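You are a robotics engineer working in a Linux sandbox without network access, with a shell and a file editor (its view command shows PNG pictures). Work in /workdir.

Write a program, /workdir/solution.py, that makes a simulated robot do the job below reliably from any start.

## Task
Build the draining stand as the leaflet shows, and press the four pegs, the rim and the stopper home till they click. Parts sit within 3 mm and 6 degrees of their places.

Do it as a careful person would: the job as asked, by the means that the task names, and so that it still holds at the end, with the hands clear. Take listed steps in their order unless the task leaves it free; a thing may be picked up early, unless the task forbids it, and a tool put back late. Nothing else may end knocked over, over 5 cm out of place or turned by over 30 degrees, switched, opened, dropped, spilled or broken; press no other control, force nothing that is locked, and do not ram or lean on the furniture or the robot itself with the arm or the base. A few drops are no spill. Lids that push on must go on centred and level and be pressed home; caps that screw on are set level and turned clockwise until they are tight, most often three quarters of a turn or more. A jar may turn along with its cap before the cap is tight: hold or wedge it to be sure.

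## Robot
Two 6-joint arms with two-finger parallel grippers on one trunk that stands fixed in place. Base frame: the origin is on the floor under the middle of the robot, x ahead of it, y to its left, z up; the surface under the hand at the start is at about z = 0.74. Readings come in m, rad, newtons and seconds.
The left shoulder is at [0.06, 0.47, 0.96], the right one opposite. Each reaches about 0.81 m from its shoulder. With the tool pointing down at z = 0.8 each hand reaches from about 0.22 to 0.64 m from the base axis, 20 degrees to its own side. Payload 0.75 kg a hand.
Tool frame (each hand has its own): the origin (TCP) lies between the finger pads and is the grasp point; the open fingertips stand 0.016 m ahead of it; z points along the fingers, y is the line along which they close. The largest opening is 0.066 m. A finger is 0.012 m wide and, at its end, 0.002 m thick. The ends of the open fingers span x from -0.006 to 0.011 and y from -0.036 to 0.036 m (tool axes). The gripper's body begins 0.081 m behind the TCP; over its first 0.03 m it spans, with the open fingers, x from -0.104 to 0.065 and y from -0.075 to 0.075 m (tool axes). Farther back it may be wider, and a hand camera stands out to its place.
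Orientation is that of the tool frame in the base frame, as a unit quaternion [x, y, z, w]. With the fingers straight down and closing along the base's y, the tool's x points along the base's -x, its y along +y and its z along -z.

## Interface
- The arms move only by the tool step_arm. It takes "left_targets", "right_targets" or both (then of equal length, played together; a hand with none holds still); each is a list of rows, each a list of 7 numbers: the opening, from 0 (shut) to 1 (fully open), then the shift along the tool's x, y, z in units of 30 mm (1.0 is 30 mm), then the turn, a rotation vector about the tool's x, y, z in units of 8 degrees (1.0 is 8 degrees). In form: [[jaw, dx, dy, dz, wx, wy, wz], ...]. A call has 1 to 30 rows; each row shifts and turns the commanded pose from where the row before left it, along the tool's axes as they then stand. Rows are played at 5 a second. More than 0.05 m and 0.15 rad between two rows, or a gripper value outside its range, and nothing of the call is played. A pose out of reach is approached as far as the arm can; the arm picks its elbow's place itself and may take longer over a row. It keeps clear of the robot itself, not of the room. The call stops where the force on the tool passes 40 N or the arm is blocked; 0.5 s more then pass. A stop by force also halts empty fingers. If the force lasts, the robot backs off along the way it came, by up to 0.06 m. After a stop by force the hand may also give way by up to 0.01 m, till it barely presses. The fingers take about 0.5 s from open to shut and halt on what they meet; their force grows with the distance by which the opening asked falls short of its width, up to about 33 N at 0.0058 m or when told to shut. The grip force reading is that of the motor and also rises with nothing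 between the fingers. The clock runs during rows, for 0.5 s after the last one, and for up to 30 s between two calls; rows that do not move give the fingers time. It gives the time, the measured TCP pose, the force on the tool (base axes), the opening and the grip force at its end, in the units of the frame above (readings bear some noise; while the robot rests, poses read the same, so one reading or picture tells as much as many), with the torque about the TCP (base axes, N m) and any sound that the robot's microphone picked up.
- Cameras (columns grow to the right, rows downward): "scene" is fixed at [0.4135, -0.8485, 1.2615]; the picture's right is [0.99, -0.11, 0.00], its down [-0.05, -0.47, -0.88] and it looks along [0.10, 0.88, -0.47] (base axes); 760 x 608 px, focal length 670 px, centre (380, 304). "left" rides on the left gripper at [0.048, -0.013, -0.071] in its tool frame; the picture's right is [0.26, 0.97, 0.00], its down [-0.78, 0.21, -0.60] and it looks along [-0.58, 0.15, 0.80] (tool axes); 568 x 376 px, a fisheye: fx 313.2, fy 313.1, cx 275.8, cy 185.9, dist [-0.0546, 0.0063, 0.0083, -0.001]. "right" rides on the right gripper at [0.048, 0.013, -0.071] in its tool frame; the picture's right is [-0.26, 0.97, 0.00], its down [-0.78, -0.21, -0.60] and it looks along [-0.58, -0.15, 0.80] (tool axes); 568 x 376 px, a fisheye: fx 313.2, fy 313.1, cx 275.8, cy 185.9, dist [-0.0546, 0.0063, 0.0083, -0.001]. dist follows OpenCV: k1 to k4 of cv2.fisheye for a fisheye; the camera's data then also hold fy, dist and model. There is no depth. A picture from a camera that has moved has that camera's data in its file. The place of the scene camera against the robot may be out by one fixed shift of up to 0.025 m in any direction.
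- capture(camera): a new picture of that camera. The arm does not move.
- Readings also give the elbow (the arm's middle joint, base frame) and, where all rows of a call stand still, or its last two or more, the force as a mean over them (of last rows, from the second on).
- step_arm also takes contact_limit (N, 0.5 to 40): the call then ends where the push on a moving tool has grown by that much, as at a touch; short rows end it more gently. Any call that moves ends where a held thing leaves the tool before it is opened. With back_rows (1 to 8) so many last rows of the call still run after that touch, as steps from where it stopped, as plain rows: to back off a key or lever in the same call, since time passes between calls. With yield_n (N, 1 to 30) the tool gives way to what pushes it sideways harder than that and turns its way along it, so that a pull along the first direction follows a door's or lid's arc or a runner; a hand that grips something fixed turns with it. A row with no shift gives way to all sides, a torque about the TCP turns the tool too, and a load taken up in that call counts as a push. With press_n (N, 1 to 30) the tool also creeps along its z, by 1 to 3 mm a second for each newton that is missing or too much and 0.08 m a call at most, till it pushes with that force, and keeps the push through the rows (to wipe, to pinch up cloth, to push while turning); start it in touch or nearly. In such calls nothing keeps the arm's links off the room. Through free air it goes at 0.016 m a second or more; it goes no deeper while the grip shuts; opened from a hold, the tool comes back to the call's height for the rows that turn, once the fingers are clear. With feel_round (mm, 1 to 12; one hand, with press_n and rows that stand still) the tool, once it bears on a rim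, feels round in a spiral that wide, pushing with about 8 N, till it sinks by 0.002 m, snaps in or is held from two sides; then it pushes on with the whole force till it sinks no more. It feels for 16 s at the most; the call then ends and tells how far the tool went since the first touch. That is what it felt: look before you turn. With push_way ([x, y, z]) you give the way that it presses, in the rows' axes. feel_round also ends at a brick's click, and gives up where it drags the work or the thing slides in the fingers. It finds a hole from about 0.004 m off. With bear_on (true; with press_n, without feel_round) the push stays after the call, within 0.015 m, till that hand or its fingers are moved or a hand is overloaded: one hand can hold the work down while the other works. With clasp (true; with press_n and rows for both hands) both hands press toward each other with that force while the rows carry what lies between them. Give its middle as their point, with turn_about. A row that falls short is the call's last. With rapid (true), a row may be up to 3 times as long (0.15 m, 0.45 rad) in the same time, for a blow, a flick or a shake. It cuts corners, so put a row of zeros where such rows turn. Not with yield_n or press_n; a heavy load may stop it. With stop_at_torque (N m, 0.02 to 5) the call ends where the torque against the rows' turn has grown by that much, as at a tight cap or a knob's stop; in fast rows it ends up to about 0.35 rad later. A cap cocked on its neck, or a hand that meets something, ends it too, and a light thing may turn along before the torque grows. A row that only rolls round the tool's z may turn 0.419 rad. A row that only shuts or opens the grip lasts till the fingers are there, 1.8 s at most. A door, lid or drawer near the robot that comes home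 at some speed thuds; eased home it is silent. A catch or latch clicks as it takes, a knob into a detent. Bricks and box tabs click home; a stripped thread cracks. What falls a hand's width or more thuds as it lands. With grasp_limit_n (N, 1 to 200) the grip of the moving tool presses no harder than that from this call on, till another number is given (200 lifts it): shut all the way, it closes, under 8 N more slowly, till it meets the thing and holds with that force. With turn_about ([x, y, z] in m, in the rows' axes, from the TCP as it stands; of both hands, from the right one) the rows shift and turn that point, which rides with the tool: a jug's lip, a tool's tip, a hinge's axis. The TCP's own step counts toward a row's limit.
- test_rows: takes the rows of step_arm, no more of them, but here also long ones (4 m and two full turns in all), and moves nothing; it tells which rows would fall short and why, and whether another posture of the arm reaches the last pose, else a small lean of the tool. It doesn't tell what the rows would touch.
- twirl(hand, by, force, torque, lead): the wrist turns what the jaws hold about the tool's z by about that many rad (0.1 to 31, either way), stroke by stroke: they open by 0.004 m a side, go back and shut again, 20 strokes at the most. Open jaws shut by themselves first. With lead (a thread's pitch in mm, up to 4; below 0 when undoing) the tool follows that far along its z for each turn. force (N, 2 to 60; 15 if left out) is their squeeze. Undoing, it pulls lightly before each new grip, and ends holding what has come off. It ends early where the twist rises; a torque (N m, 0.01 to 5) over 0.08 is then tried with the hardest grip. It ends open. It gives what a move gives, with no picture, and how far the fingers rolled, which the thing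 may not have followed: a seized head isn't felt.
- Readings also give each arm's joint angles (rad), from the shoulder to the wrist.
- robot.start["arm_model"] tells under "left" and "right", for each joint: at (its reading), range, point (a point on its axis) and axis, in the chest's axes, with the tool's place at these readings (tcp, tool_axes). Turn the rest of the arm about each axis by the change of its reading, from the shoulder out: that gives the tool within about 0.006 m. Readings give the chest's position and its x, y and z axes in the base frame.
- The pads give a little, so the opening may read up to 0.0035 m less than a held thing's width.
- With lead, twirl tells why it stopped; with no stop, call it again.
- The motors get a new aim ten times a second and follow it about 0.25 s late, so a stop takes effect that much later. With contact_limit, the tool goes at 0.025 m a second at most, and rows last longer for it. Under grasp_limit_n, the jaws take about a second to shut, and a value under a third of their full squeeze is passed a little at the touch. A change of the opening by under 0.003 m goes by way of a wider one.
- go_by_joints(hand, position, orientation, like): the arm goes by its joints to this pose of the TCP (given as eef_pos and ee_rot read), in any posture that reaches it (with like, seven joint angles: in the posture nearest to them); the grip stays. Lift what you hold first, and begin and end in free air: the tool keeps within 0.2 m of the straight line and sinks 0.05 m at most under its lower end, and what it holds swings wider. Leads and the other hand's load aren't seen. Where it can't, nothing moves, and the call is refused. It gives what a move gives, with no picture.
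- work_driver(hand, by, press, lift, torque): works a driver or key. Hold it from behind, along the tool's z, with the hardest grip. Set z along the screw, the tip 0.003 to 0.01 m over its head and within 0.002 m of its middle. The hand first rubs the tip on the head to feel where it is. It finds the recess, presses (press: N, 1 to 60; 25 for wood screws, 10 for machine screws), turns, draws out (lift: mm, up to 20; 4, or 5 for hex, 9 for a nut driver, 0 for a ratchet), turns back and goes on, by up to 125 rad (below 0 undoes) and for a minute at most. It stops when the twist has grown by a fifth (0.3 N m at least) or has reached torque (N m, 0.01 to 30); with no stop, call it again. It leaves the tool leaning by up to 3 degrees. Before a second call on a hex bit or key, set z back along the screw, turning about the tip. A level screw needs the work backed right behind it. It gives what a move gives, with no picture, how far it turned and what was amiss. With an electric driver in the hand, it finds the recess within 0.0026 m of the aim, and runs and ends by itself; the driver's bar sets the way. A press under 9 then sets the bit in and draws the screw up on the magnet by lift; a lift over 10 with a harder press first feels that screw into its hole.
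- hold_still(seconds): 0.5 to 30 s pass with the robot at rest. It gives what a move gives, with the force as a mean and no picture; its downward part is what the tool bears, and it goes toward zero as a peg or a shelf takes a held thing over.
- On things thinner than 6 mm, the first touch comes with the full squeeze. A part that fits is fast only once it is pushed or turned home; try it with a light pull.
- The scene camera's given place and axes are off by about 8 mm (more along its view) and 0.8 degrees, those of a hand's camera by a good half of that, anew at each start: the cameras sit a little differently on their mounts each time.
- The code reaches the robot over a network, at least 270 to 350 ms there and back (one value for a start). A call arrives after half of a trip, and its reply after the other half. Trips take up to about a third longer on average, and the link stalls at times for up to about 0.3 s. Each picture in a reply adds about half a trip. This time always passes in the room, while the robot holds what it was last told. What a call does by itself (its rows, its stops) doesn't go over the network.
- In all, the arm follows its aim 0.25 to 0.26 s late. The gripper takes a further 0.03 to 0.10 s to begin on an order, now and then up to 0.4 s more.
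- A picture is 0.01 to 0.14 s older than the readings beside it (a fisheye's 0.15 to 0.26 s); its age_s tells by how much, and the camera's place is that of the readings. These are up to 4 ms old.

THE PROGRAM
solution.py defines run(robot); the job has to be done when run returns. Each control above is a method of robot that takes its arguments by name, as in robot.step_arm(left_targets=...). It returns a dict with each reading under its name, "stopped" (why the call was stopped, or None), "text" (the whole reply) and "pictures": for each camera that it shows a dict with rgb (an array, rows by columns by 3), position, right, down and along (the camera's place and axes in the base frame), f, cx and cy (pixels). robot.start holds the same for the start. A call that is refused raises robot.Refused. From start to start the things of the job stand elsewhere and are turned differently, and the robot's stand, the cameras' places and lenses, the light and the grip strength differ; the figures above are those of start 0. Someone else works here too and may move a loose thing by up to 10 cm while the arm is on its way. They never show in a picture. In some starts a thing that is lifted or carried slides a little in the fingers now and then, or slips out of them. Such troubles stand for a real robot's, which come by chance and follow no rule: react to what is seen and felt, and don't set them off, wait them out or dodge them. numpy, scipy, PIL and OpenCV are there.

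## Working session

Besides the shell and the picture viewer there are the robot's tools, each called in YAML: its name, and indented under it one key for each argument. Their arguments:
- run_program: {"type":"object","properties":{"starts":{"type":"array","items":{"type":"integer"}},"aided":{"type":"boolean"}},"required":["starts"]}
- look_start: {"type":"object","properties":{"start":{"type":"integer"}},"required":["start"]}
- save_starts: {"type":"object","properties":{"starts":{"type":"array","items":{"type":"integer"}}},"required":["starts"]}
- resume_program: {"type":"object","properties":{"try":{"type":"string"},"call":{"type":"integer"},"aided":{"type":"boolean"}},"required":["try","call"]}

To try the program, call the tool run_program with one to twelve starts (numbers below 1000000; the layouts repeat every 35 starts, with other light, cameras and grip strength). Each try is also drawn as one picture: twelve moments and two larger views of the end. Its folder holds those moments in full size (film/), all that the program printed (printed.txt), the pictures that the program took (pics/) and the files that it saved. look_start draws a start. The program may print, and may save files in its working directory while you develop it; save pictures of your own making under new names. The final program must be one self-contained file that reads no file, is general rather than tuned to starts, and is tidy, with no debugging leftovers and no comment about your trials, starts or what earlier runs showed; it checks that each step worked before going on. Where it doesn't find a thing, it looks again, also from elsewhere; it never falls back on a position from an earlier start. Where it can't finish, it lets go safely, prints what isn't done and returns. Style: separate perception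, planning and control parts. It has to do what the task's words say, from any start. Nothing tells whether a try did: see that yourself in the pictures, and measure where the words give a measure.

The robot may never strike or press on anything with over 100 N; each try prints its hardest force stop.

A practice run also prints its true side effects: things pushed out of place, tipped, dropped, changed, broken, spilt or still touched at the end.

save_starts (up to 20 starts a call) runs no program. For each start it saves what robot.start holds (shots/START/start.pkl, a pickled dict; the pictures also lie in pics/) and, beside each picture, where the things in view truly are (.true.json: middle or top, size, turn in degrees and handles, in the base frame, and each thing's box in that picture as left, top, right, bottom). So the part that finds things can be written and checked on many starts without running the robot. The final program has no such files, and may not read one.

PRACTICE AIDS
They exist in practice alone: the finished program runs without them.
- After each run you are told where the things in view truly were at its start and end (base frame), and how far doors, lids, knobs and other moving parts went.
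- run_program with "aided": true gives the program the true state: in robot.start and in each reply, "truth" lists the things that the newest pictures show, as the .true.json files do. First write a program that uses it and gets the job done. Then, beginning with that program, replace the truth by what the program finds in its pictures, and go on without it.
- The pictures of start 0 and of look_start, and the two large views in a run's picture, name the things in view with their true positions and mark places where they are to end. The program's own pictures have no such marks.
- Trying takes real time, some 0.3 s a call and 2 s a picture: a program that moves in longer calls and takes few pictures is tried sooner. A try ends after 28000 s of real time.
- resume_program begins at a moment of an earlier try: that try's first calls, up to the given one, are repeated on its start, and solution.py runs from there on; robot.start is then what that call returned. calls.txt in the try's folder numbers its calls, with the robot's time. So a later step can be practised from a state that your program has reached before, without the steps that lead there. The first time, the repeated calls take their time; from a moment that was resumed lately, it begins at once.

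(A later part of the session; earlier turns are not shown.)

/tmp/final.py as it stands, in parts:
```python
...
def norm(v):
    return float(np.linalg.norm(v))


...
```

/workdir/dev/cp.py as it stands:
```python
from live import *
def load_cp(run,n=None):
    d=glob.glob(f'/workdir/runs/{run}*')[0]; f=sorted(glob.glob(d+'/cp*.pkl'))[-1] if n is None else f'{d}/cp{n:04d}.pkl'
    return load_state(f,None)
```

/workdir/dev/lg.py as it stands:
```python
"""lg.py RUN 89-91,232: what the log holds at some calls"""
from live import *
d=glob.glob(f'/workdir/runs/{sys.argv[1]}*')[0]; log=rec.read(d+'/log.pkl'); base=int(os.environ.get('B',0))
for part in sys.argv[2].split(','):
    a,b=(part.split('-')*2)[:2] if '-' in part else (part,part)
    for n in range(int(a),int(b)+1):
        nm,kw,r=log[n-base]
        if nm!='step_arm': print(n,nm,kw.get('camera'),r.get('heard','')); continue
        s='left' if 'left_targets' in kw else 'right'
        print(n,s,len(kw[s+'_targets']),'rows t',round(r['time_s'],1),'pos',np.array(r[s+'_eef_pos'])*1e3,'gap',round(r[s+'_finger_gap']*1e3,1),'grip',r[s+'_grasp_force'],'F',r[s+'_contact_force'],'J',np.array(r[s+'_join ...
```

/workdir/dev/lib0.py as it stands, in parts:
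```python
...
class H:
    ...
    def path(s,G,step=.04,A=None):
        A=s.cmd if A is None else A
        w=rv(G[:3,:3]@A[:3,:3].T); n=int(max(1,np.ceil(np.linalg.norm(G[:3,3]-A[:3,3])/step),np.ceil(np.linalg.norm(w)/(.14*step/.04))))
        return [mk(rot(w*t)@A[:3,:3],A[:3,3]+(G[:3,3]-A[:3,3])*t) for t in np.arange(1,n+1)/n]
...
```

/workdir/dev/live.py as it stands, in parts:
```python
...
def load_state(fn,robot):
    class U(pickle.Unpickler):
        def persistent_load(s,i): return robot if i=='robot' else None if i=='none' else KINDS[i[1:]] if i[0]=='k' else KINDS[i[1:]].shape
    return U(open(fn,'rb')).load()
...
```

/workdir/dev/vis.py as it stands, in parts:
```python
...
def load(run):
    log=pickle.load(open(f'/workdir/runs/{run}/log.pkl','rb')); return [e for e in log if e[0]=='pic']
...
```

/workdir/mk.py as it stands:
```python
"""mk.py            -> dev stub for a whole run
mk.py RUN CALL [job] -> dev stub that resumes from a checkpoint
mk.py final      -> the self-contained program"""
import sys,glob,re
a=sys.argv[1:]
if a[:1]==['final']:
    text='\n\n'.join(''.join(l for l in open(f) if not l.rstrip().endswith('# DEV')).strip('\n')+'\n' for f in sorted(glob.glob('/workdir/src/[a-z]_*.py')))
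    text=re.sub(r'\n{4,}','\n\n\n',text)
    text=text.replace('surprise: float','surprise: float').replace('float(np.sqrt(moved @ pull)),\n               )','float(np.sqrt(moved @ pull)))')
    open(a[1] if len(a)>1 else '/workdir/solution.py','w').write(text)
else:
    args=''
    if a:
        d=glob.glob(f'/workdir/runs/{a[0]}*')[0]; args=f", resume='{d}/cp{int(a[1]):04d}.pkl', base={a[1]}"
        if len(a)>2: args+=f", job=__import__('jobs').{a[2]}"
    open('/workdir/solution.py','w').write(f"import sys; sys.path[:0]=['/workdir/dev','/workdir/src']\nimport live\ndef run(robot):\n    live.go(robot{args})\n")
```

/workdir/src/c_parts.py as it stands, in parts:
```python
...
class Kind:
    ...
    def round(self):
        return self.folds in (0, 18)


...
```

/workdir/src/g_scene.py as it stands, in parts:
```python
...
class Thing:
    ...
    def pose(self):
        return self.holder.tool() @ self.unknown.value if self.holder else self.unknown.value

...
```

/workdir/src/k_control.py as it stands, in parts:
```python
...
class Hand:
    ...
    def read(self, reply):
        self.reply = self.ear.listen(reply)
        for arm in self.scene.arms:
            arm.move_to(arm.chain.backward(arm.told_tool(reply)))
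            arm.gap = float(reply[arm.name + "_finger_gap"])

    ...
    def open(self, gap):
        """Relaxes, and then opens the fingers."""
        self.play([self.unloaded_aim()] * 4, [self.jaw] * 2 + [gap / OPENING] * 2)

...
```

View /workdir/runs/020_start120/film.png

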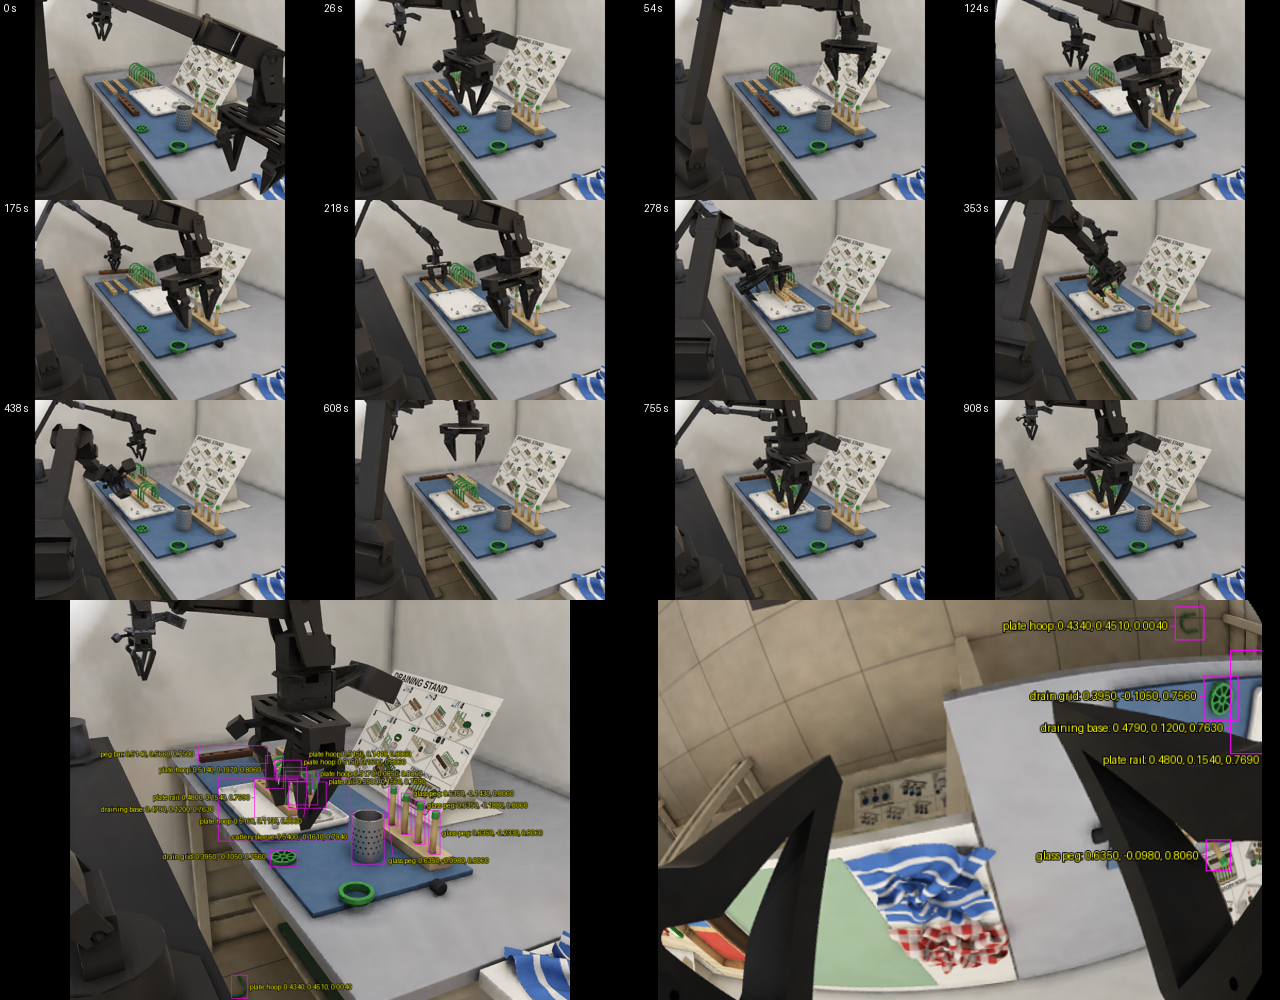

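```bash
cd /workdir/dev; python lg.py 020_start120 226-231 | cut -c1-600; grep -n "^22[6-9]\|^23[01]" ../runs/020_start120/trail.txt | cut -c1-260 | head -40; cat ../src/k_control.py
```

```text
226 left 2 rows t 520.5 pos [604.3 483.8 852.5] gap 6.9 grip 21.9 F [5.2, 0.1, 2.4] J [ 0.    0.79  1.03 -0.07  1.32 -0.04]  
227 left 7 rows t 522.8 pos [604.  483.5 888. ] gap 6.9 grip 21.6 F [-5.0, 0.5, -4.5] J [ 0.    0.76  0.98 -0.07  1.42 -0.04]  
228 capture left 
229 left 17 rows t 526.0 pos [503.7 372.6 898.7] gap 0.0 grip 16.6 F [-14.2, 3.4, -1.4] J [ 0.25  0.42  1.54 -0.07  1.19  0.21]  stopped in row 8 (left hand): the held thing left the tool; the commanded pose is now the 
230 left 4 rows t 528.0 pos [485.1 377.2 890.4] gap 14.9 grip 0.1 F [2.6, -0.2, 3.3] J [ 0.24  0.43  1.55 -0.06  1.25  0.21] thud, thud 
231 left 9 rows t 530.9 pos [466.  382.7 921.7] gap 66.0 grip 0.0 F [6.5, -1.1, -0.2] J [ 0.24  0.41  1.49 -0.05  1.46  0.21]  
187:227 left odd 0.2 [ 0.13  0.41 -0.12  1.37  1.34  2.28]
188:228 tracked hoop 34 0.94
189:231 left odd 48.5 [  19.19   -5.03   12.34  -15.77 -120.71  -11.25]
from j_grasping import *  # DEV
# ======================================================================================
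# Control, part 1: moving a soft arm with friction to where it is truly wanted.
# ======================================================================================

STIFFNESS = np.array([60, 110, 165, 15, 37, 10.0])      # N m per rad
JITTER = scatter(0.35 * MM, 2.5e-3)                     # of the motors' aim
ROW_SHIFT, ROW_TURN = 0.03, 8 * DEG                     # the units of a row
MAX_SHIFT, MAX_TURN, MAX_ROWS = 0.047, 0.14, 30


class Setback(Exception):
    """A step did not go as planned."""


class DeadEnd(Setback):
    """A setback that is unlikely to go away with another try."""


class Trail:
    """A Kalman filter over how far each joint trails its aim, and over the error with which that aim is reckoned here.

    The rows of its terms are friction, more friction under load, sag under load, and what changes from place to place.
    """

    USUAL = np.array([(2.5, 10, 4.5, 1, 2.3, 1), (0, 16, 2, 0, 0, 0), (0, -34, -4, 0, -5, 0), (0, 0, 0, 0, 0, 0)]) * 1e-3
    SPREAD = np.array([(1.2, 3, 2, 0.7, 1, 0.7), (0, 3, 1, 0, 0, 0), (0, 8, 6, 8, 6, 0), (1, 2, 1.5, 1.2, 1.2, 1.2)]) * 1e-3
    LOCAL, AIM = slice(18, 24), slice(24, 30)

    def __init__(self, arm):
        self.arm, self.terms = arm, self.USUAL.copy()
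        self.covariance = np.diag(np.r_[self.SPREAD.ravel() ** 2, np.zeros(6)])
        self.doubt_aim(8 * MM, 12e-3)

    def doubt_aim(self, shift, angle):
        self.covariance[self.AIM], self.covariance[:, self.AIM] = 0, 0
        to_origin = lever(self.arm.tool()[:3, 3], np.zeros(3))
        self.covariance[self.AIM, self.AIM] = to_origin @ scatter(shift, angle) @ to_origin.T

    def factors(self, joints, heading):
        load = self.arm.loads(joints)
        return np.stack(np.broadcast_arrays(heading, heading * np.abs(load), load, 1), axis=-2)

    def lead(self, joints, heading):
        """By how much the aims must lead postures whose joints head one way (1), the other (-1) or nowhere (0)."""
        return np.sum(self.factors(joints, heading) * self.terms, axis=-2)

    def wander(self, travel):
        keep = np.exp(-travel / SLACK_RANGE)
        self.terms[3] *= keep
        self.covariance[self.LOCAL] *= keep
        self.covariance[:, self.LOCAL] *= keep
        self.covariance[self.LOCAL, self.LOCAL] += np.diag(self.SPREAD[3] ** 2) * (1 - keep ** 2)

    def learn(self, aim, heading):
        """Learns from where the joints came to rest behind an aim; returns the motion that corrects the reckoned aim."""
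        joints, chain, moved = self.arm.joints, self.arm.chain, np.abs(heading) > 0.99
        to_joints = np.linalg.inv(chain.jacobian(joints))
        rows = np.hstack([*map(np.diag, self.factors(joints, heading)), to_joints @ lever(np.zeros(3), chain.forward(joints)[:3, 3])])[moved]
        noise = (to_joints @ JITTER @ to_joints.T + 1e-6 * np.eye(6))[moved][:, moved]
        excess, spread = (aim - joints - self.lead(joints, heading))[moved], rows @ self.covariance @ rows.T
        oddness = excess @ np.linalg.solve(spread + noise, excess) / max(len(excess), 1)
        gain = self.covariance @ rows.T @ np.linalg.inv(spread + noise * (1 + (oddness / 3) ** 2))
        change = gain @ excess
        self.covariance -= gain @ rows @ self.covariance
        self.terms += change[:24].reshape(4, 6)
        if oddness > 5:
            self.covariance[self.AIM, self.AIM] *= 2
        hook('trail', self, oddness, chain.jacobian(joints) @ (aim - joints - self.lead(joints, heading)))  # DEV
        return nudged(np.eye(4), -change[self.AIM])


class Ear:
    """Keeps in mind whether a click has been heard."""

    def __init__(self):
        self.clicked = False

    def listen(self, reply):
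        self.clicked |= any(line.startswith("heard") and ("snap" in line or "click" in line) for line in reply["text"].splitlines())
        if 'heard' in reply: hook('say', f'   heard {reply["heard"]}')  # DEV
        return reply


class Hand:
    """Drives one arm, and keeps track of the aim that the robot holds for it."""

    def __init__(self, robot, scene, arm, ear):
        self.robot, self.scene, self.arm, self.ear = robot, scene, arm, ear
        self.aim, self.jaw, self.trail = arm.told_tool(robot.start), 1.0, Trail(arm)
        self.reply, self.width = robot.start, 0.0

    def read(self, reply):
        self.reply = self.ear.listen(reply)
        for arm in self.scene.arms:
            arm.move_to(arm.chain.backward(arm.told_tool(reply)))
            arm.gap = float(reply[arm.name + "_finger_gap"])

    def rows_to(self, aims, jaws):
        rows, last = [], self.aim
        for aim, jaw in zip(aims, jaws):
            step = difference(aim, last)
            count = int(max(norm(step[:3]) / MAX_SHIFT, norm(step[3:]) / MAX_TURN)) + 1
            for between in [nudged(last, step * k / count) for k in range(1, count + 1)]:
                local = inverse(last) @ between
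                rows.append(([float(jaw), *map(float, local[:3, 3] / ROW_SHIFT), *map(float, turn_of(local[:3, :3]) / ROW_TURN)], between))
                last = between
        return rows

    def play(self, aims, jaws):
        """Sends aims, as the robot reckons poses, one to a row."""
        rows = self.rows_to(aims, jaws)
        for first in range(0, len(rows), MAX_ROWS):
            chunk = rows[first:first + MAX_ROWS]
            try:
                self.read(self.robot.step_arm(**{self.arm.name + "_targets": [row for row, _ in chunk]}))
            except self.robot.Refused as refusal:
                raise Setback(f"a move of the {self.arm.name} arm was refused: {refusal}") from None
            self.aim, self.jaw = chunk[-1][1], chunk[-1][0][0]
            stopped, held = self.reply["stopped"], self.scene.held(self.arm)
            if stopped:
                self.guess_aim()
            if held and (self.arm.gap < 0.5 * self.width or "left the tool" in (stopped or "")):
                held.lose()
                raise Setback(f"the {held.kind.name} slipped out of the fingers")
            if stopped:
                raise Setback(f"the {self.arm.name} arm was {stopped}")

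    def guess_aim(self):
        """After a stop the aim is only known from the load on the motors."""
        name, chain, joints = self.arm.name, self.arm.chain, self.arm.joints
        torques = chain.jacobian(joints).T @ np.r_[self.reply[name + "_contact_force"], self.reply[name + "_torque"]]
        self.aim = chain.forward(joints + self.trail.lead(joints, 0) - torques / STIFFNESS)
        self.trail.doubt_aim(5 * MM, 10e-3)

    def follow(self, postures, gap=None, push=None, last_gap=None):
        """Goes through postures, leading each joint by its friction.

        The fingers take the one gap before the move and the other at its end. It ends with the motors
        relaxed or, given a push (N), bearing down with about that.
        """
        chain, trail, start = self.arm.chain, self.trail, self.arm.joints
        trail.wander(norm(postures[-1] - start))
        heading = np.clip(np.diff(np.vstack([start, postures]), axis=0) / 0.6e-3, -1, 1)
        aims = postures + trail.lead(postures, heading)
        if push is None:
            ending = [aims[-1], aims[-1], postures[-1] + trail.lead(postures[-1], heading[-1] * (0.3, 0.3, 0.3, 1, 1, 1))]
        else:
            jacobian = chain.jacobian(postures[-1])
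            sinking = np.clip(np.linalg.solve(jacobian, np.r_[-EZ, 0, 0, 0]) / 0.4, -1, 1)
            edge = postures[-1] + trail.lead(postures[-1], sinking)
            ending = [edge - share * push * jacobian[2] / STIFFNESS for share in (0.6, 1, 1)]
        jaw = self.jaw if gap is None else gap / OPENING
        poses = [self.aim] * int(jaw != self.jaw) + list(chain.forward(np.vstack([aims, ending])))
        self.play(poses, [jaw] * (len(poses) - 2) + [jaw if last_gap is None else last_gap / OPENING] * 2)
        if push is None:
            self.aim = trail.learn(aims[-1], heading[-1]) @ self.aim

    def travel(self, goal, gap=None):
        """Goes through free air to a posture, slowly where there is little room; the fingers have a gap when it is there."""
        legs = route(Room(self.scene, self.arm, min(self.arm.gap, gap or OPENING)), goal)
        if legs is None:
            raise Setback(f"the {self.arm.name} arm has no free way")
        postures = []
        for line, clearance in legs:
            pace = np.clip(1.3 * np.minimum(clearance[:-1], clearance[1:]), 12 * MM, 45 * MM)
            steps = np.maximum(sweep_length(self.arm, line[:-1], line[1:]) / pace, np.abs(np.diff(line, axis=0)).max(axis=1) / 0.13)
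            clock = np.r_[0, np.cumsum(steps)]
            ticks = np.linspace(0, clock[-1], int(clock[-1]) + 2)[1:]
            ticks = np.r_[ticks[:-1], clock[-1] - 0.2 * ticks[0], clock[-1]]
            postures.append(np.array([np.interp(ticks, clock, column) for column in line.T]).T)
        self.follow(np.vstack(postures or [goal]), gap if gap and gap < self.arm.gap - 2 * MM else None, last_gap=gap)

    def glide(self, goal, spacing=12 * MM, **options):
        """Takes the tool straight to a true pose."""
        postures = straight_line(self.arm, self.arm.tool(), goal, spacing)
        if np.isnan(postures).any() or np.abs(np.diff(np.vstack([self.arm.joints, postures]), axis=0)).max() > 0.5:
            raise Setback(f"the {self.arm.name} arm cannot reach along a straight way")
        self.follow(postures, **options)

    def settle(self, goal, tolerance, point=np.zeros(3), tries=3, **options):
        """Glides to a true pose, and corrects until a point that rides on the tool is near enough to its place."""
        for _ in range(tries):
            self.glide(goal, 9 * MM, **options)
            miss = carry(self.arm.tool(), point) - carry(goal, point)
            hook('say', f'   settle {miss.reshape(-1) * 1e3}')  # DEV
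            if np.linalg.norm(miss * (1, 1, 0.6), axis=-1).max() < tolerance:
                break
        return miss

    def widest(self, joints, gap):
        """The full opening if there is room to open that far at a posture, else the given gap."""
        rooms = [Room(self.scene, self.arm, wider) for wider in np.linspace(gap, OPENING, 4)[1:]]
        return OPENING if min(room.clearance(joints[None])[0] for room in rooms) > 4 * MM else gap

    def rise(self, height):
        """Goes straight up, or as nearly so as the arm reaches; empty fingers take their best way out and open wide if they have room."""
        goal = raised(self.arm, self.arm.joints, height, EZ if self.scene.held(self.arm) else way_out(Room(self.scene, self.arm)))
        if goal is None:
            raise Setback(f"the {self.arm.name} arm cannot rise")
        self.glide(self.arm.tool(goal), 9 * MM, last_gap=self.widest(goal, self.jaw * OPENING) if self.jaw else None)

    def shut(self):
        self.play([self.aim] * 2, [0, 0])
        self.width = self.arm.gap

    def relax(self):
        """Takes the load off the motors where the hand is."""
        self.play([self.unloaded_aim()] * 2, [self.jaw] * 2)

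    def open(self, gap):
        """Relaxes, and then opens the fingers."""
        self.play([self.unloaded_aim()] * 4, [self.jaw] * 2 + [gap / OPENING] * 2)

    def unloaded_aim(self):
        return self.arm.chain.forward(self.arm.joints + self.trail.lead(self.arm.joints, 0))

    def snap(self):
        """A view from where the hand is."""
        return self.scene.view(self.arm, self.ear.listen(self.robot.capture(camera=self.arm.name))["pictures"][self.arm.name])
```

```bash
cd /workdir; sed -n 1,34p runs/020_start120/say.txt | cut -c1-220; ls runs/020_start120/film; cat dev/live.py
```

```text
34 stock 0.77 cast [ 0.06 -0.07] [-0.  0.]
34    found peg bar 0.78 [422.64 110.99 761.88] T0
34    found rail 0.93 [471.51 375.73 760.94] T0
34    found rail 0.92 [416.88 375.85 760.87] T1
34    found sleeve 0.72 [ 540.65 -164.31  793.97] T0
34    found rim 0.85 [ 452.23 -282.44  759.37] T0
34    found grid 0.89 [ 395.76 -108.57  755.51] T0
34    found stopper 0.93 [ 594.42 -311.2   751.96] T90
34 == checkpoint rail real 200 cpu 29
34 base shift [-99.38   0.     0.  ]
34  aside peg bar to [490.45 561.15 740.  ] yaw 0
34  grip peg bar left cost 0.1 (0, 0, np.float64(11.0)) lean 1 gap 45
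38    settle [-0.34  0.93 -0.13]
39    gripped 27.6 of 28.0
41    held 0.95 gap 27.6
41    set down at [490.45 561.15 750.  ] drop 0 unrest 0
42 SETBACK the peg bar slipped out of the fingers
50    found peg bar 0.71 [451.97 172.04 762.  ] T0
50 base shift [-99.23   0.     0.  ]
50  aside peg bar to [515.65 561.28 740.  ] yaw 0
50  grip peg bar left cost 1.4 (-14, 0, np.float64(11.0)) lean 0 gap 37
54    settle [-1.14  0.98 -0.54]
55    settle [ 0.37 -0.45  0.37]
56    gripped 27.6 of 28.0
58    held 0.92 gap 27.6
58    set down at [515.65 561.28 750.  ] drop 0 unrest 0
66  grip base left cost 0.4 (0, -97.5, 12.5) lean 0 gap 21
70    settle [0.22 0.55 0.62]
71    gripped 3.8 of 4
76    hauled [480.84 116.69 752.23] -88.8
76  grip rail left cost 0.3 (0, 0, np.float64(10.0)) lean 10 gap 39
80    settle [-1.01  0.03 -1.92]
81    settle [-0.35 -0.67 -0.92]
82    gripped 21.4 of 22.0
00_0s.png
01_26s.png
02_54s.png
03_124s.png
04_175s.png
05_218s.png
06_278s.png
07_353s.png
08_438s.png
09_608s.png
10_755s.png
11_908s.png
"""development wrapper: logs replies, draws overlays, keeps checkpoints; RESUME names a checkpoint file"""
import os; os.environ['OMP_NUM_THREADS']=os.environ['OPENBLAS_NUM_THREADS']='1'
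from vis import *
import rec,traceback,io
KINDS={k.name:k for k in (MAT,HOOP_HOLDER,PEG_HOLDER,BASE,RAIL,BAR,HOOP,PEG,GRID,SLEEVE,RIM,STOPPER)}
class P(pickle.Pickler):
    def persistent_id(s,o):
        if isinstance(o,Kind): return 'k'+o.name
        if isinstance(o,Shape): return next(('s'+k.name for k in KINDS.values() if k.shape is o),None)
        if isinstance(o,(rec.Rec,rec.Replay)): return 'robot'
        if isinstance(o,Blobs): return 'none'
def load_state(fn,robot):
    class U(pickle.Unpickler):
        def persistent_load(s,i): return robot if i=='robot' else None if i=='none' else KINDS[i[1:]] if i[0]=='k' else KINDS[i[1:]].shape
    return U(open(fn,'rb')).load()
def go(robot,resume=None,base=0,job=None,out='.',save=True):
    R=robot if isinstance(robot,rec.Replay) else rec.Rec(robot); say=open(out+'/say.txt','w',buffering=1); os.makedirs(out+'/ov',exist_ok=True); t0=time.time(); c0=time.process_time(); obs=open(out+'/obs.pkl','wb')
    def on(name,*a):
        n=R.n+base
        if name=='say': print(n,a[0],file=say)
        elif name=='observed' and B.stretches:
            S,v=a; fits=v.fits
            if not hasattr(v,'n'): v.n=n-(1 if R.last==[v.arm.name,S.other(v.arm).name] else 0)
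            cv2.imwrite(f'{out}/ov/{v.n:04d}{v.arm.name[0]}.jpg',draw(v.picture,fits,1.5,f'{v.n} {v.arm.name}'),[1,85])
            pickle.dump(dict(n=v.n-base,arm=v.arm.name,cam=v.picture.pose,blocked=np.packbits(v.picture.blocked),things=[(t.kind.name,t.found,t.pose,t.holder and t.holder.name,t.rests_on is S.base,f.agreement if f else None,f.found if f else 0,f.share if f else 0) for t in S.things for f in [fits.get(t)]]),obs); obs.flush()
            last[v.arm.name]=fits
        elif name=='checkpoint':
            print(n,'== checkpoint',a[1].kind.name if a[1] else '',f'real {time.time()-t0:.0f} cpu {time.process_time()-c0:.0f}',file=say)
            if save: P(open(f'{out}/cp{n:04d}.pkl','wb')).dump(a[0])
        elif name=='held':
            b,t,seen=a; f=last[t.holder.name].get(t); print(n,f'   held {f.agreement if f else -1:.2f} gap {t.holder.gap*1e3:.1f}',file=say)
        elif name=='report':
            b,st,tag=a; e=st.errors(); arm=st.part.holder; ag=' '.join(f'{k[0]}{f[st.part].agreement:.2f}' for k,f in last.items() if f.get(st.part)) if tag[:4] in('over','left') else ''
            print(n,f'   {tag}: miss {e[0]*1e3:.2f} h {e[1]*1e3:.1f} tilt {e[2]/DEG:.1f} {ag}',(f'F {np.array(b.hands[arm].reply[arm.name+"_contact_force"])} gap {arm.gap*1e3:.1f}' if arm else ''),file=say)
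        elif name=='found': print(n,'   found',a[1].kind.name,round(a[2],2),a[1].middle*1e3,f'T{angle_between(a[1].pose[:3,2],EZ)/DEG:.0f}',file=say)
        elif name=='tracked': trail.write(f'{n} tracked {a[1].kind.name} {a[2]:.0f} {a[3]:.2f}\n')
        elif name=='trail': trail.write(f'{n} {a[0].arm.name} odd {a[1]:.1f} {a[2]*1e3}\n')
    last={}; trail=open(out+'/trail.txt','w',buffering=1)
    HOOKS[:]=[on]
    B=load_state(resume,R) if resume else Builder(R)
    try: (job or Builder.work)(B)
    except rec.End: pass
    except Exception: print(traceback.format_exc()[-1500:],file=say); print('CRASH',R.n+base,traceback.format_exc()[-200:])
    on('checkpoint',B,None)
    return B
Scene.searching=False; Thing.toppled=False
def inject(B,p,kinds=None,seed=None,later=0.1):
    """practice only: opens the fingers somewhere on a carry"""
    rnd=np.random.default_rng(seed or int(abs(B.scene.left.joints[0])*1e4)); play,travel=Hand.play,Hand.travel; state={'on':False}; count={}
    def travel2(s,goal,gap=None):
        t=s.scene.held(s.arm)
        if t and norm(s.arm.tool(goal)[:3,3]-s.arm.tool()[:3,3])>0.06 and (kinds is None or t.kind in kinds):
            count[t]=count.get(t,0)+1; state['on']=rnd.random()<(p if count[t]==1 else later if count[t]<4 else 0)
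        travel(s,goal,gap)
    def play2(s,aims,jaws):
        if not state['on']: return play(s,aims,jaws)
        state['on']=False; k=int(rnd.uniform(.05,.85)*(len(aims)-3)); j=min((s.width+.012)/OPENING,1)
        hook('say',f'INJECT drop of {s.scene.held(s.arm).kind.name} at row {k}/{len(aims)}')
        play(s,list(aims[:k+2])+[aims[k+1]]*3,[0]*k+[j]*5); play(s,[s.aim]*2,[0,0])
    Hand.play,Hand.travel=play2,travel2
```

```bash
cd /workdir/dev; python - <<'EOF'
import pickle,glob
from cp import *
import rec
EOF
cat lg.py; for r in ../runs/*; do if [ -f $r/say.txt ] && grep -q "slipped" $r/say.txt && ! grep -q INJECT $r/say.txt; then echo "== $r"; grep -A3 "slipped" $r/say.txt | cut -c1-160; fi; done; grep -l slipped ../runs/*/printed.txt
```

```text
"""lg.py RUN 89-91,232: what the log holds at some calls"""
from live import *
d=glob.glob(f'/workdir/runs/{sys.argv[1]}*')[0]; log=rec.read(d+'/log.pkl'); base=int(os.environ.get('B',0))
for part in sys.argv[2].split(','):
    a,b=(part.split('-')*2)[:2] if '-' in part else (part,part)
    for n in range(int(a),int(b)+1):
        nm,kw,r=log[n-base]
        if nm!='step_arm': print(n,nm,kw.get('camera'),r.get('heard','')); continue
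        s='left' if 'left_targets' in kw else 'right'
        print(n,s,len(kw[s+'_targets']),'rows t',round(r['time_s'],1),'pos',np.array(r[s+'_eef_pos'])*1e3,'gap',round(r[s+'_finger_gap']*1e3,1),'grip',r[s+'_grasp_force'],'F',r[s+'_contact_force'],'J',np.array(r[s+'_joint angles'])[[0,1,3,4,5,6]],r.get('heard',''),(r['stopped'] or '')[:90])
== ../runs/013_start64
143 SETBACK the hoop slipped out of the fingers
144    heard thud
152    found hoop 0.12 [563.45 101.74 952.78] T8
186    found hoop 0.12 [563.44 101.73 952.78] T8
== ../runs/013_start69
91 SETBACK the rail slipped out of the fingers
100    found rail 0.47 [481.63 247.39 761.1 ] T0
100  grip rail left cost 2.2 (42, 0, 10.0) lean 20 gap 39
102    MOVED rail [ 1.76  7.4   6.96 -5.83 -0.73  2.53] 8 0.05 -> 92 0.78
--
232 SETBACK the hoop slipped out of the fingers
241    found hoop 0.15 [543.05 278.52 852.21] T0
276    found hoop 0.07 [543.07 278.51 852.22] T0
292 SETBACK the left arm was stopped in row 15 (left hand): the force on the tool passed its limit at 46 N (the readings are from after the stop); the commanded
--
453 SETBACK the sleeve slipped out of the fingers
463    found sleeve 0.32 [ 321.18 -434.69  885.07] T85
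497    found sleeve 0.28 [ 321.18 -434.69  885.06] T85
531    found sleeve 0.22 [ 321.19 -434.69  885.03] T85
== ../runs/017_start51
172 SETBACK the rim slipped out of the fingers
188    found rim 0.89 [568.55 -85.46 845.39] T0
188  grip rim right cost 0.4 (0, 0, 12) lean 30 gap 66
193    settle [-0.95 -0.14 -3.94]
== ../runs/018_start82
68 SETBACK the rail slipped out of the fingers
83    MOVED base [52.05  0.42  0.02 -0.02  0.    0.44] 63 0.22 -> 214 0.86
83    found rail 0.92 [458.02 145.51 782.06] T120
83 base shift [-53.03   0.     0.  ]
== ../runs/020_start120
42 SETBACK the peg bar slipped out of the fingers
50    found peg bar 0.71 [451.97 172.04 762.  ] T0
50 base shift [-99.23   0.     0.  ]
50  aside peg bar to [515.65 561.28 740.  ] yaw 0
--
229 SETBACK the hoop slipped out of the fingers
230    heard thud, thud
237    found hoop 0.03 [500.26 370.   846.81] T0
243    found hoop 0.01 [500.27 370.   846.78] T0
../runs/013_start64/printed.txt
../runs/013_start69/printed.txt
../runs/014_start36/printed.txt
../runs/014_start37/printed.txt
../runs/014_start38/printed.txt
../runs/014_start39/printed.txt
../runs/015_start40/printed.txt
../runs/015_start44/printed.txt
../runs/015_start45/printed.txt
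../runs/015_start46/printed.txt
../runs/015_start47/printed.txt
../runs/015_start48/printed.txt
../runs/015_start49/printed.txt
../runs/015_start51/printed.txt
../runs/017_start51/printed.txt
../runs/018_start82/printed.txt
../runs/020_start120/printed.txt
```

```bash
cd /workdir/dev; cat > /tmp/q.py <<'EOF'
from live import *
log=rec.read('/workdir/runs/020_start120/log.pkl')
print(log[229][2]['text'][:1500])
rows=np.array(log[229][1]['left_targets']); print(np.round(rows*[1,30,30,30,8,8,8],1))
pickle.dump(log[229][1],open('/tmp/call229.pkl','wb'))
B=load_state('/workdir/runs/020_start120/cp0221.pkl',None); S=B.scene
print('mat',S.mat.pose[:3,3],TABLE_FRONT, 'holder',S.hoop_holder.pose[:3,3])
print(log[228][2].keys())
EOF
PYTHONPATH=.:../src python /tmp/q.py | cut -c1-700; sed -n 226,232p ../runs/020_start120/calls.txt
cat > /workdir/solution.py <<'EOF'
import pickle
def run(robot):
    kw=pickle.load(open('/tmp/call229.pkl','rb'))
    r=robot.step_arm(**kw); print(r['time_s'],r['stopped'],r.get('heard'))
    for k in range(7):
        r=robot.capture(camera='scene')
        print(r.get('time_s'),r.get('heard'),[t.get('middle') for t in r.get('truth') or [] if 'hoop' in t['name'] and 'holder' not in t['name'] and abs(t['middle'][2]-0.806)>0.001])
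EOF
```

```text
226 520.5 s step_arm
227 522.8 s step_arm
228 523.2 s capture
229 526.0 s step_arm
230 528.0 s step_arm
231 530.9 s step_arm
232 534.4 s step_armTraceback (most recent call last):
  File "/tmp/q.py", line 1, in <module>
    from live import *
  File "/workdir/dev/live.py", line 3, in <module>
    from vis import *
  File "/workdir/dev/vis.py", line 4, in <module>
    globals().update({k:v for k,v in vars(importlib.import_module(os.path.basename(sorted(glob.glob('/workdir/src/[a-z]_*.py'))[-1])[:-3])).items() if not k.startswith('__')})
                                          ~~~~~~~~~~~~~~~~~~~~~~~^^^^^^^^^^^^^^^^^^^^^^^^^^^^^^^^^^^^^^^^^^^^^^^^^^^^^^^^^^^^^^^^^^^^^^^^^
    return _bootstrap._gcd_import(name[level:], package, level)
           ~~~~~~~~~~~~~~~~~~~~~~^^^^^^^^^^^^^^^^^^^^^^^^^^^^^^
  File "/workdir/src/l_job.py", line 1, in <module>
    from k_control import *  # DEV
    ^^^^^^^^^^^^^^^^^^^^^^^
  File "/workdir/src/k_control.py", line 1, in <module>
    from j_grasping import *  # DEV
    ^^^^^^^^^^^^^^^^^^^^^^^^
  File "/workdir/src/j_grasping.py", line 1, in <module>
    from i_planning import *  # DEV
    ^^^^^^^^^^^^^^^^^^^^^^^^
  File "/workdir/src/i_planning.py", line 1, in <module>
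    from h_finding import *  # DEV
    ^^^^^^^^^^^^^^^^^^^^^^^
  File "/workdir/src/h_finding.py", line 1, in <module>
    from g_scene import *  # DEV
    ^^^^^^^^^^^^^^^^^^^^^
  File "/workdir/src/g_scene.py", line 1, in <module>
    from f_kinematics import *  # DEV
    ^^^^^^^^^^^^^^^^^^^^^^^^^^
  File "/workdir/src/f_kinematics.py", line 1, in <module>
    from e_fitting import *  # DEV
    ^^^^^^^^^^^^^^^^^^^^^^^
  File "/workdir/src/e_fitting.py", line 1, in <module>
    from d_camera import *  # DEV
    ^^^^^^^^^^^^^^^^^^^^^^
  File "/workdir/src/d_camera.py", line 1, in <module>
    from c_parts import *  # DEV
    ^^^^^^^^^^^^^^^^^^^^^
  File "/workdir/src/c_parts.py", line 1, in <module>
    from b_shapes import *  # DEV
    ^^^^^^^^^^^^^^^^^^^^^^
  File "/workdir/src/b_shapes.py", line 1, in <module>
    from a_geometry import *  # DEV
    ^^^^^^^^^^^^^^^^^^^^^^^^
  File "/workdir/src/a_geometry.py", line 6, in <module>
    import cv2
ModuleNotFoundError: No module named 'cv2'
```

resume_program:
  try: "020_start120"
  call: 228
  aided: true

```text
start 120: the program crashed; ended at 524 s after 0 calls; force stops 0; side effects: dr hoop1 is still touched; picture: runs/021_start120/film.png
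truly, at the start (base frame, m): draining base middle [0.575, 0.115, 0.763], turned -90.0 degrees; plate rail middle [0.415, 0.38, 0.761], turned -90.0 degrees; plate rail middle [0.47, 0.38, 0.761], turned -90.0 degrees; peg bar middle [0.42, 0.115, 0.762], turned -90.0 degrees; plate hoop middle [0.6, 0.485, 0.802], turned -90.0 degrees; plate hoop middle [0.6, 0.449, 0.802], turned -90.0 degrees; plate hoop middle [0.6, 0.413, 0.802], turned -90.0 degrees; plate hoop middle [0.6, 0.377, 0.802], turned -90.0 degrees; plate hoop middle [0.6, 0.341, 0.802], turned -90.0 degrees; plate hoop middle [0.6, 0.305, 0.802], turned -90.0 degrees; drain grid middle [0.395, -0.105, 0.756], turned 59.0 degrees; cutlery sleeve middle [0.54, -0.161, 0.794], turned -11.0 degrees; glass peg middle [0.635, -0.097, 0.806], turned -90.0 degrees; glass peg middle [0.635, -0.142, 0.806], turned -90.0 degrees; glass peg middle [0.635, -0.187, 0.806], turned -90.0 degrees; glass peg middle [0.635, -0.232, 0.806], turned -90.0 degrees
truly, at the end (base frame, m): draining base middle [0.479, 0.12, 0.763], turned -89.0 degrees; plate rail middle [0.48, 0.154, 0.769], turned -89.0 degrees; plate rail middle [0.55, 0.156, 0.769], turned -89.0 degrees; peg bar middle [0.514, 0.566, 0.75], turned 0.0 degrees; plate hoop middle [0.6, 0.485, 0.837], turned -90.0 degrees; plate hoop middle [0.514, 0.197, 0.806], turned -89.0 degrees; plate hoop middle [0.515, 0.169, 0.806], turned -89.0 degrees; plate hoop middle [0.515, 0.141, 0.806], turned -89.0 degrees; plate hoop middle [0.516, 0.113, 0.806], turned -89.0 degrees; plate hoop middle [0.517, 0.085, 0.806], turned -89.0 degrees; drain grid middle [0.395, -0.105, 0.756], turned 59.0 degrees; cutlery sleeve middle [0.54, -0.161, 0.794], turned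 -11.0 degrees; glass peg middle [0.635, -0.098, 0.806], turned -90.0 degrees; glass peg middle [0.635, -0.143, 0.806], turned -90.0 degrees; glass peg middle [0.635, -0.188, 0.806], turned -90.0 degrees; glass peg middle [0.635, -0.233, 0.806], turned -90.0 degrees
Traceback (most recent call last):
  File "solution.py", line 3, in run
    kw=pickle.load(open('/tmp/call229.pkl','rb'))
                   ~~~~^^^^^^^^^^^^^^^^^^^^^^^^^
FileNotFoundError: [Errno 2] No such file or directory: '/tmp/call229.pkl'
```

```bash
cd /workdir/dev; sed -i 's#/tmp/call229.pkl#/workdir/dev/call229.pkl#' /tmp/q.py ../solution.py; cp /tmp/q.py q.py; python q.py | cut -c1-700
```

```text
time_s: 526.0
left_eef_pos: [0.5037, 0.3726, 0.8987]
left_ee_rot: [0.028, 0.999, 0.033, 0.007]
left_contact_force: [-14.2, 3.4, -1.4]
left_torque: [-0.11, -0.24, 0.0]
left_finger_gap: 0.0
left_grasp_force: 16.6
left_joint angles: [0.246, 0.417, 0.0, 1.536, -0.073, 1.19, 0.215]
left_elbow: [0.2298, 0.4274, 1.2112]
right_eef_pos: [0.4193, 0.1407, 0.8613]
right_ee_rot: [0.264, 0.81, 0.406, 0.33]
right_contact_force: [-1.5, -3.1, 1.4]
right_torque: [0.02, -0.03, -0.02]
right_finger_gap: 0.0661
right_grasp_force: 0.1
right_joint angles: [1.183, 0.981, 0.0, 1.021, -1.37, 0.548, 2.843]
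right_elbow: [0.1668, -0.2067, 1.0786]
left joints allow a turn about the tool's z of: [3.142, -2.793]
chest position: [0.0001, 0.0001, 0.96]
chest axes: [[1.0, 0.0, 0.0], [0.0, 1.0, 0.0], [0.0, 0.0, 1.0]]
stopped in row 8 (left hand): the held thing left the tool; the commanded pose is now the measured one
[[  0.    9.9 -19.9  -9.2   0.2  -0.7   0.3]
 [  0.   12.3 -20.6  -2.8   0.1  -0.1   0.1]
 [  0.   17.3 -23.8  -2.7   0.2  -0.1   0.2]
 [  0.   20.1 -22.5  -1.9   0.2  -0.1   0.2]
 [  0.   22.9 -20.9  -1.    0.2  -0.1   0.2]
 [  0.   21.3 -16.1  -0.    0.2  -0.    0.1]
 [  0.    6.   -4.1   0.1   0.   -0.    0. ]
 [  0.  -15.9 -32.2  11.9  -0.4   1.2  -0.4]
 [  0.   -9.4 -27.3  -0.7   0.   -0.2  -0.4]
 [  0.   -6.2 -25.4  -0.2   0.   -0.2  -0.4]
 [  0.   -3.2 -20.3   0.1   0.   -0.2  -0.3]
 [  0.   -1.6 -17.7   0.3   0.   -0.1  -0.3]
 [  0.   -0.5 -13.    0.3   0.   -0.1  -0.2]
 [  0.   -0.   -3.2   0.1   0.   -0.   -0.1]
 [  0.    0.    0.    0.    0.    0.    0. ]
 [  0.    0.    0.    0.    0.    0.    0. ]
 [  0.   -0.3   1.2  -6.3   0.3  -0.5  -0.1]]
mat [0.53 0.11 0.75] -0.18 holder [0.6  0.39 0.75]
dict_keys(['stopped', 'text', 'taken', 'pictures'])
```

resume_program:
  try: "020_start120"
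  call: 228
  aided: true

```text
start 120: the program crashed; ended at 528 s after 2 calls; force stops 0; side effects: dr hoop1 is still touched; picture: runs/022_start120/film.png
truly, at the start (base frame, m): draining base middle [0.575, 0.115, 0.763], turned -90.0 degrees; plate rail middle [0.415, 0.38, 0.761], turned -90.0 degrees; plate rail middle [0.47, 0.38, 0.761], turned -90.0 degrees; peg bar middle [0.42, 0.115, 0.762], turned -90.0 degrees; plate hoop middle [0.6, 0.485, 0.802], turned -90.0 degrees; plate hoop middle [0.6, 0.449, 0.802], turned -90.0 degrees; plate hoop middle [0.6, 0.413, 0.802], turned -90.0 degrees; plate hoop middle [0.6, 0.377, 0.802], turned -90.0 degrees; plate hoop middle [0.6, 0.341, 0.802], turned -90.0 degrees; plate hoop middle [0.6, 0.305, 0.802], turned -90.0 degrees; drain grid middle [0.395, -0.105, 0.756], turned 59.0 degrees; cutlery sleeve middle [0.54, -0.161, 0.794], turned -11.0 degrees; glass peg middle [0.635, -0.097, 0.806], turned -90.0 degrees; glass peg middle [0.635, -0.142, 0.806], turned -90.0 degrees; glass peg middle [0.635, -0.187, 0.806], turned -90.0 degrees; glass peg middle [0.635, -0.232, 0.806], turned -90.0 degrees
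truly, at the end (base frame, m): draining base middle [0.479, 0.12, 0.763], turned -89.0 degrees; plate rail middle [0.48, 0.154, 0.769], turned -89.0 degrees; plate rail middle [0.55, 0.156, 0.769], turned -89.0 degrees; peg bar middle [0.514, 0.566, 0.75], turned 0.0 degrees; plate hoop middle [0.514, 0.225, 0.838], turned -89.0 degrees; plate hoop middle [0.514, 0.197, 0.806], turned -89.0 degrees; plate hoop middle [0.515, 0.169, 0.806], turned -89.0 degrees; plate hoop middle [0.515, 0.141, 0.806], turned -89.0 degrees; plate hoop middle [0.516, 0.113, 0.806], turned -89.0 degrees; plate hoop middle [0.517, 0.085, 0.806], turned -89.0 degrees; drain grid middle [0.395, -0.105, 0.756], turned 59.0 degrees; cutlery sleeve middle [0.54, -0.161, 0.794], turned -11.0 degrees; glass peg middle [0.635, -0.098, 0.806], turned -90.0 degrees; glass peg middle [0.635, -0.143, 0.806], turned -90.0 degrees; glass peg middle [0.635, -0.188, 0.806], turned -90.0 degrees; glass peg middle [0.635, -0.233, 0.806], turned -90.0 degrees
527.6 None None
Traceback (most recent call last):
  File "solution.py", line 7, in run
    print(r.get('time_s'),r.get('heard'),[t.get('middle') for t in r.get('truth') or [] if 'hoop' in t['name'] and 'holder' not in t['name'] and abs(t['middle'][2]-0.806)>0.001])
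                                                                                                                                                     ~^^^^^^^^^^
KeyError: 'middle'
```

```bash
cd /workdir/dev; rm call229.pkl; (cd ..; python mk.py); cat > q.py <<'EOF'
from live import *
for run in ('013_start64','013_start69','014_start38','018_start82','020_start120'):
    d='/workdir/runs/'+run; log=rec.read(d+'/log.pkl'); say=open(d+'/say.txt').read().splitlines()
    for i,l in enumerate(say):
        if 'slipped' in l and not any('INJECT' in x for x in say[i-2:i]):
            n=int(l.split()[0]); nm,kw,r=log[n]; s='left' if 'left_targets' in kw else 'right'
            rows=np.array(kw[s+'_targets']); prev=next(log[k][2] for k in range(n-1,0,-1) if log[k][0]=='step_arm')
            k=int(r['stopped'].split()[3]) if r['stopped'] else -1
            print(run,l[:60],'| from',np.array(prev[s+'_eef_pos'])*1e3,'stop',np.array(r[s+'_eef_pos'])*1e3,'row',k,len(rows),'pace',np.round(np.linalg.norm(rows[max(k-5,0):k,1:4],axis=1)*30),r.get('heard'),log[n+1][2].get('heard'))
            print('      ',[x for x in say[i:i+8] if 'found' in x][:3])
EOF
python q.py | cut -c1-300; ls ../runs/013_start64/film
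```

```text
013_start64 143 SETBACK the hoop slipped out of the fingers | from [515.7 390.5 849.1] stop [519.7 117.  958.2] row 16 26 pace [41. 41. 41. 41. 41.] None thud
       ['152    found hoop 0.12 [563.45 101.74 952.78] T8', '186    found hoop 0.12 [563.44 101.73 952.78] T8', '220    found hoop 0.12 [563.43 101.72 952.77] T8']
013_start69 91 SETBACK the rail slipped out of the fingers | from [445.5 377.8 808.9] stop [465.7 136.5 847.9] row 12 19 pace [31. 34. 40. 42. 34.] None None
       ['100    found rail 0.47 [481.63 247.39 761.1 ] T0']
013_start69 232 SETBACK the hoop slipped out of the fingers | from [554.7 387.  887.7] stop [544.2 281.4 905.8] row 6 16 pace [25. 31. 40. 43. 43.] None None
       ['241    found hoop 0.15 [543.05 278.52 852.21] T0', '276    found hoop 0.07 [543.07 278.51 852.22] T0', '301    found hoop 0.02 [543.05 278.5  852.19] T0']
013_start69 453 SETBACK the sleeve slipped out of the fingers | from [ 304.3 -474.9  803.8] stop [ 312.5 -473.7  888.9] row 8 30 pace [ 7. 10. 10.  7.  7.] thud, thud, thud None
       ['463    found sleeve 0.32 [ 321.18 -434.69  885.07] T85', '497    found sleeve 0.28 [ 321.18 -434.69  885.06] T85', '531    found sleeve 0.22 [ 321.19 -434.69  885.03] T85']
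014_start38 41 SETBACK the peg bar slipped out of the fingers | from [369.6   7.6 777. ] stop [369.9   7.5 810.1] row 7 7 pace [ 9.  9.  0.  0. 10.] None None
       ['55    found peg bar 0.83 [368.82  17.13 761.52] T1']
018_start82 68 SETBACK the rail slipped out of the fingers | from [420.  281.  807.6] stop [463.   96.1 841.3] row 11 18 pace [ 7. 25. 22. 21. 20.] None None
       ['83    found rail 0.92 [458.02 145.51 782.06] T120']
020_start120 42 SETBACK the peg bar slipped out of the fingers | from [420.7 117.6 808.7] stop [494.6 288.4 821.5] row 9 30 pace [28. 28. 28. 29. 31.] None None
       ['50    found peg bar 0.71 [451.97 172.04 762.  ] T0']
020_start120 229 SETBACK the hoop slipped out of the fingers | from [604.  483.5 888. ] stop [503.7 372.6 898.7] row 8 17 pace [30. 31. 27.  7. 38.] None thud, thud
       ['237    found hoop 0.03 [500.26 370.   846.81] T0', '243    found hoop 0.01 [500.27 370.   846.78] T0', '278    found hoop 0.0 [500.27 370.   846.76] T0']
00_0s.png
01_38s.png
02_125s.png
03_183s.png
04_277s.png
05_397s.png
06_621s.png
07_862s.png
08_1075s.png
09_1262s.png
10_1556s.png
11_1772s.png
```

```bash
cd /workdir/dev; cat > q.py <<'EOF'
from live import *
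for d in sorted(glob.glob('/workdir/runs/*')):
    if not os.path.exists(d+'/log.pkl') or int(d.split('/')[-1][:3])<9: continue
    try: log=rec.read(d+'/log.pkl')
    except Exception as e: continue
    for n,(nm,kw,r) in enumerate(log[:-2]):
        if nm=='step_arm' and isinstance(r,dict) and r.get('stopped'):
            s='left' if 'left_targets' in kw else 'right'
            nx=[x for x in log[n+1:n+6] if x[0]=='step_arm' and s+'_targets' in x[1]][:1]
            print(d.split('/')[-1],n,r['stopped'][11:60],'F',r[s+'_contact_force'],[ (len(x[1][s+'_targets']),np.round((np.array(x[2][s+'_eef_pos'])-r[s+'_eef_pos'])*1e3,1).tolist(),x[2][s+'_contact_force']) for x in nx])
EOF
timeout 500 python q.py | cut -c1-250
```

```text
013_start64 134 row 6 (left hand): the force on the tool passed i F [-4.2, 1.7, 3.9] [(7, [-1.2, 3.2, 33.8], [-2.2, 0.0, -3.0])]
013_start64 143 row 16 (left hand): the held thing left the tool; F [3.7, -1.6, 2.6] [(4, [8.9, 7.7, 2.4], [11.9, -4.6, -1.1])]
013_start64 474 row 16 (left hand): the force on the tool passed  F [-1.3, -1.8, 0.3] [(14, [133.5, -345.2, -68.6], [-3.6, 1.4, -0.6])]
013_start64 498 row 14 (left hand): the force on the tool passed  F [8.2, 0.7, 2.5] [(15, [108.5, -358.1, -57.8], [1.4, -0.2, -0.3])]
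013_start64 632 row 13 (left hand): the force on the tool passed  F [1.7, -0.1, 1.4] [(17, [195.3, -313.6, -77.6], [8.1, -2.8, 2.4])]
013_start64 688 row 19 (left hand): the force on the tool passed  F [9.2, 1.4, 3.4] [(15, [139.8, -317.6, -72.9], [0.0, -1.0, -0.1])]
013_start64 746 row 16 (left hand): the force on the tool passed  F [5.9, -0.1, 2.0] [(19, [-77.6, -85.0, 27.2], [3.5, 0.8, 0.2])]
013_start69 91 row 12 (left hand): the held thing left the tool; F [14.4, -10.6, -2.9] [(4, [19.1, -9.0, 6.8], [0.7, -1.2, -6.2])]
013_start69 232 row 6 (left hand): the held thing left the tool;  F [12.2, -4.5, 2.4] [(4, [13.9, -3.9, 1.8], [1.2, -1.4, -5.4])]
013_start69 292 row 15 (left hand): the force on the tool passed  F [7.5, 1.9, 4.8] [(22, [175.8, -282.0, -77.7], [-1.7, 0.8, 0.0])]
013_start69 453 row 8 (right hand): the held thing left the tool; F [8.7, -3.1, -4.2] [(4, [13.9, -8.2, 0.0], [1.3, -1.4, -4.9])]
013_start69 588 row 9 (left hand): the force on the tool passed i F [-0.3, -5.4, -1.0] [(30, [-5.1, -788.2, -54.8], [-6.1, 14.9, 4.9])]
013_start69 614 row 17 (left hand): the force on the tool passed  F [-1.2, -1.9, -1.7] [(29, [-42.2, -729.1, -134.7], [-1.8, 2.7, 0.4])]
013_start69 904 row 9 (left hand): the force on the tool passed i F [7.1, 0.3, 3.7] [(30, [-35.8, -743.5, -152.7], [-8.8, 18.4, 3.6])]
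013_start69 931 row 18 (left hand): the force on the tool passed  F [-3.2, -1.6, -1.8] [(27, [-108.9, -753.7, -99.6], [-4.0, 6.7, -0.6])]
013_start69 1062 row 14 (left hand): the force on the tool passed  F [-3.5, -2.2, -0.7] [(30, [69.1, -720.0, -59.2], [-8.6, 13.7, 3.5])]
014_start38 41 row 7 (left hand): the held thing left the tool;  F [6.7, -8.7, 1.1] [(4, [9.8, -7.4, 1.3], [7.1, -11.0, -4.7])]
015_start44 135 row 16 (right hand): the arm was blocked (hand on F [-3.7, -3.9, 1.2] [(7, [-9.4, -1.7, 15.1], [5.3, 7.6, -0.4])]
015_start46 402 row 16 (left hand): the arm was blocked (upper ar F [-1.4, 5.2, -4.8] []
015_start48 42 row 9 (left hand): the held thing left the tool;  F [-9.3, 4.6, 1.1] [(4, [-15.0, 2.4, -5.3], [2.6, -1.4, 3.6])]
015_start48 181 row 1 (left hand): the held thing left the tool;  F [-3.0, 0.6, -0.6] [(19, [-49.7, 58.6, 101.8], [7.7, -4.1, -0.1])]
015_start48 243 row 9 (left hand): the force on the tool passed i F [-1.8, -0.6, 4.4] [(9, [-17.3, -10.4, 17.5], [3.5, -0.4, -1.8])]
015_start48 246 row 8 (left hand): the force on the tool passed i F [2.3, 0.0, 3.9] [(5, [1.7, -1.2, 19.3], [-2.6, 0.6, -3.0])]
015_start48 633 row 6 (left hand): the force on the tool passed i F [0.9, -3.3, 3.5] [(5, [11.1, -1.9, 8.2], [-12.8, 4.2, -4.1])]
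015_start51 198 row 2 (right hand): the held thing left the tool; F [-3.5, -2.8, -1.1] [(4, [-2.9, -3.0, -2.1], [2.8, 2.7, 2.4])]
017_start51 34 row 6 (right hand): the held thing left the tool; F [-1.3, -1.4, 0.4] [(4, [-1.6, -2.0, -0.8], [6.5, 4.9, 0.4])]
018_start82 68 row 11 (left hand): the held thing left the tool; F [12.8, -8.6, -4.3] [(4, [19.8, 0.7, 6.7], [1.8, -1.9, -4.5])]
020_start120 42 row 9 (left hand): the held thing left the tool;  F [-12.0, 4.7, 0.3] [(4, [-18.2, 6.6, -7.1], [2.1, 0.1, 2.9])]
020_start120 229 row 8 (left hand): the held thing left the tool;  F [-14.2, 3.4, -1.4] [(4, [-18.6, 4.6, -8.3], [2.6, -0.2, 3.3])]
```

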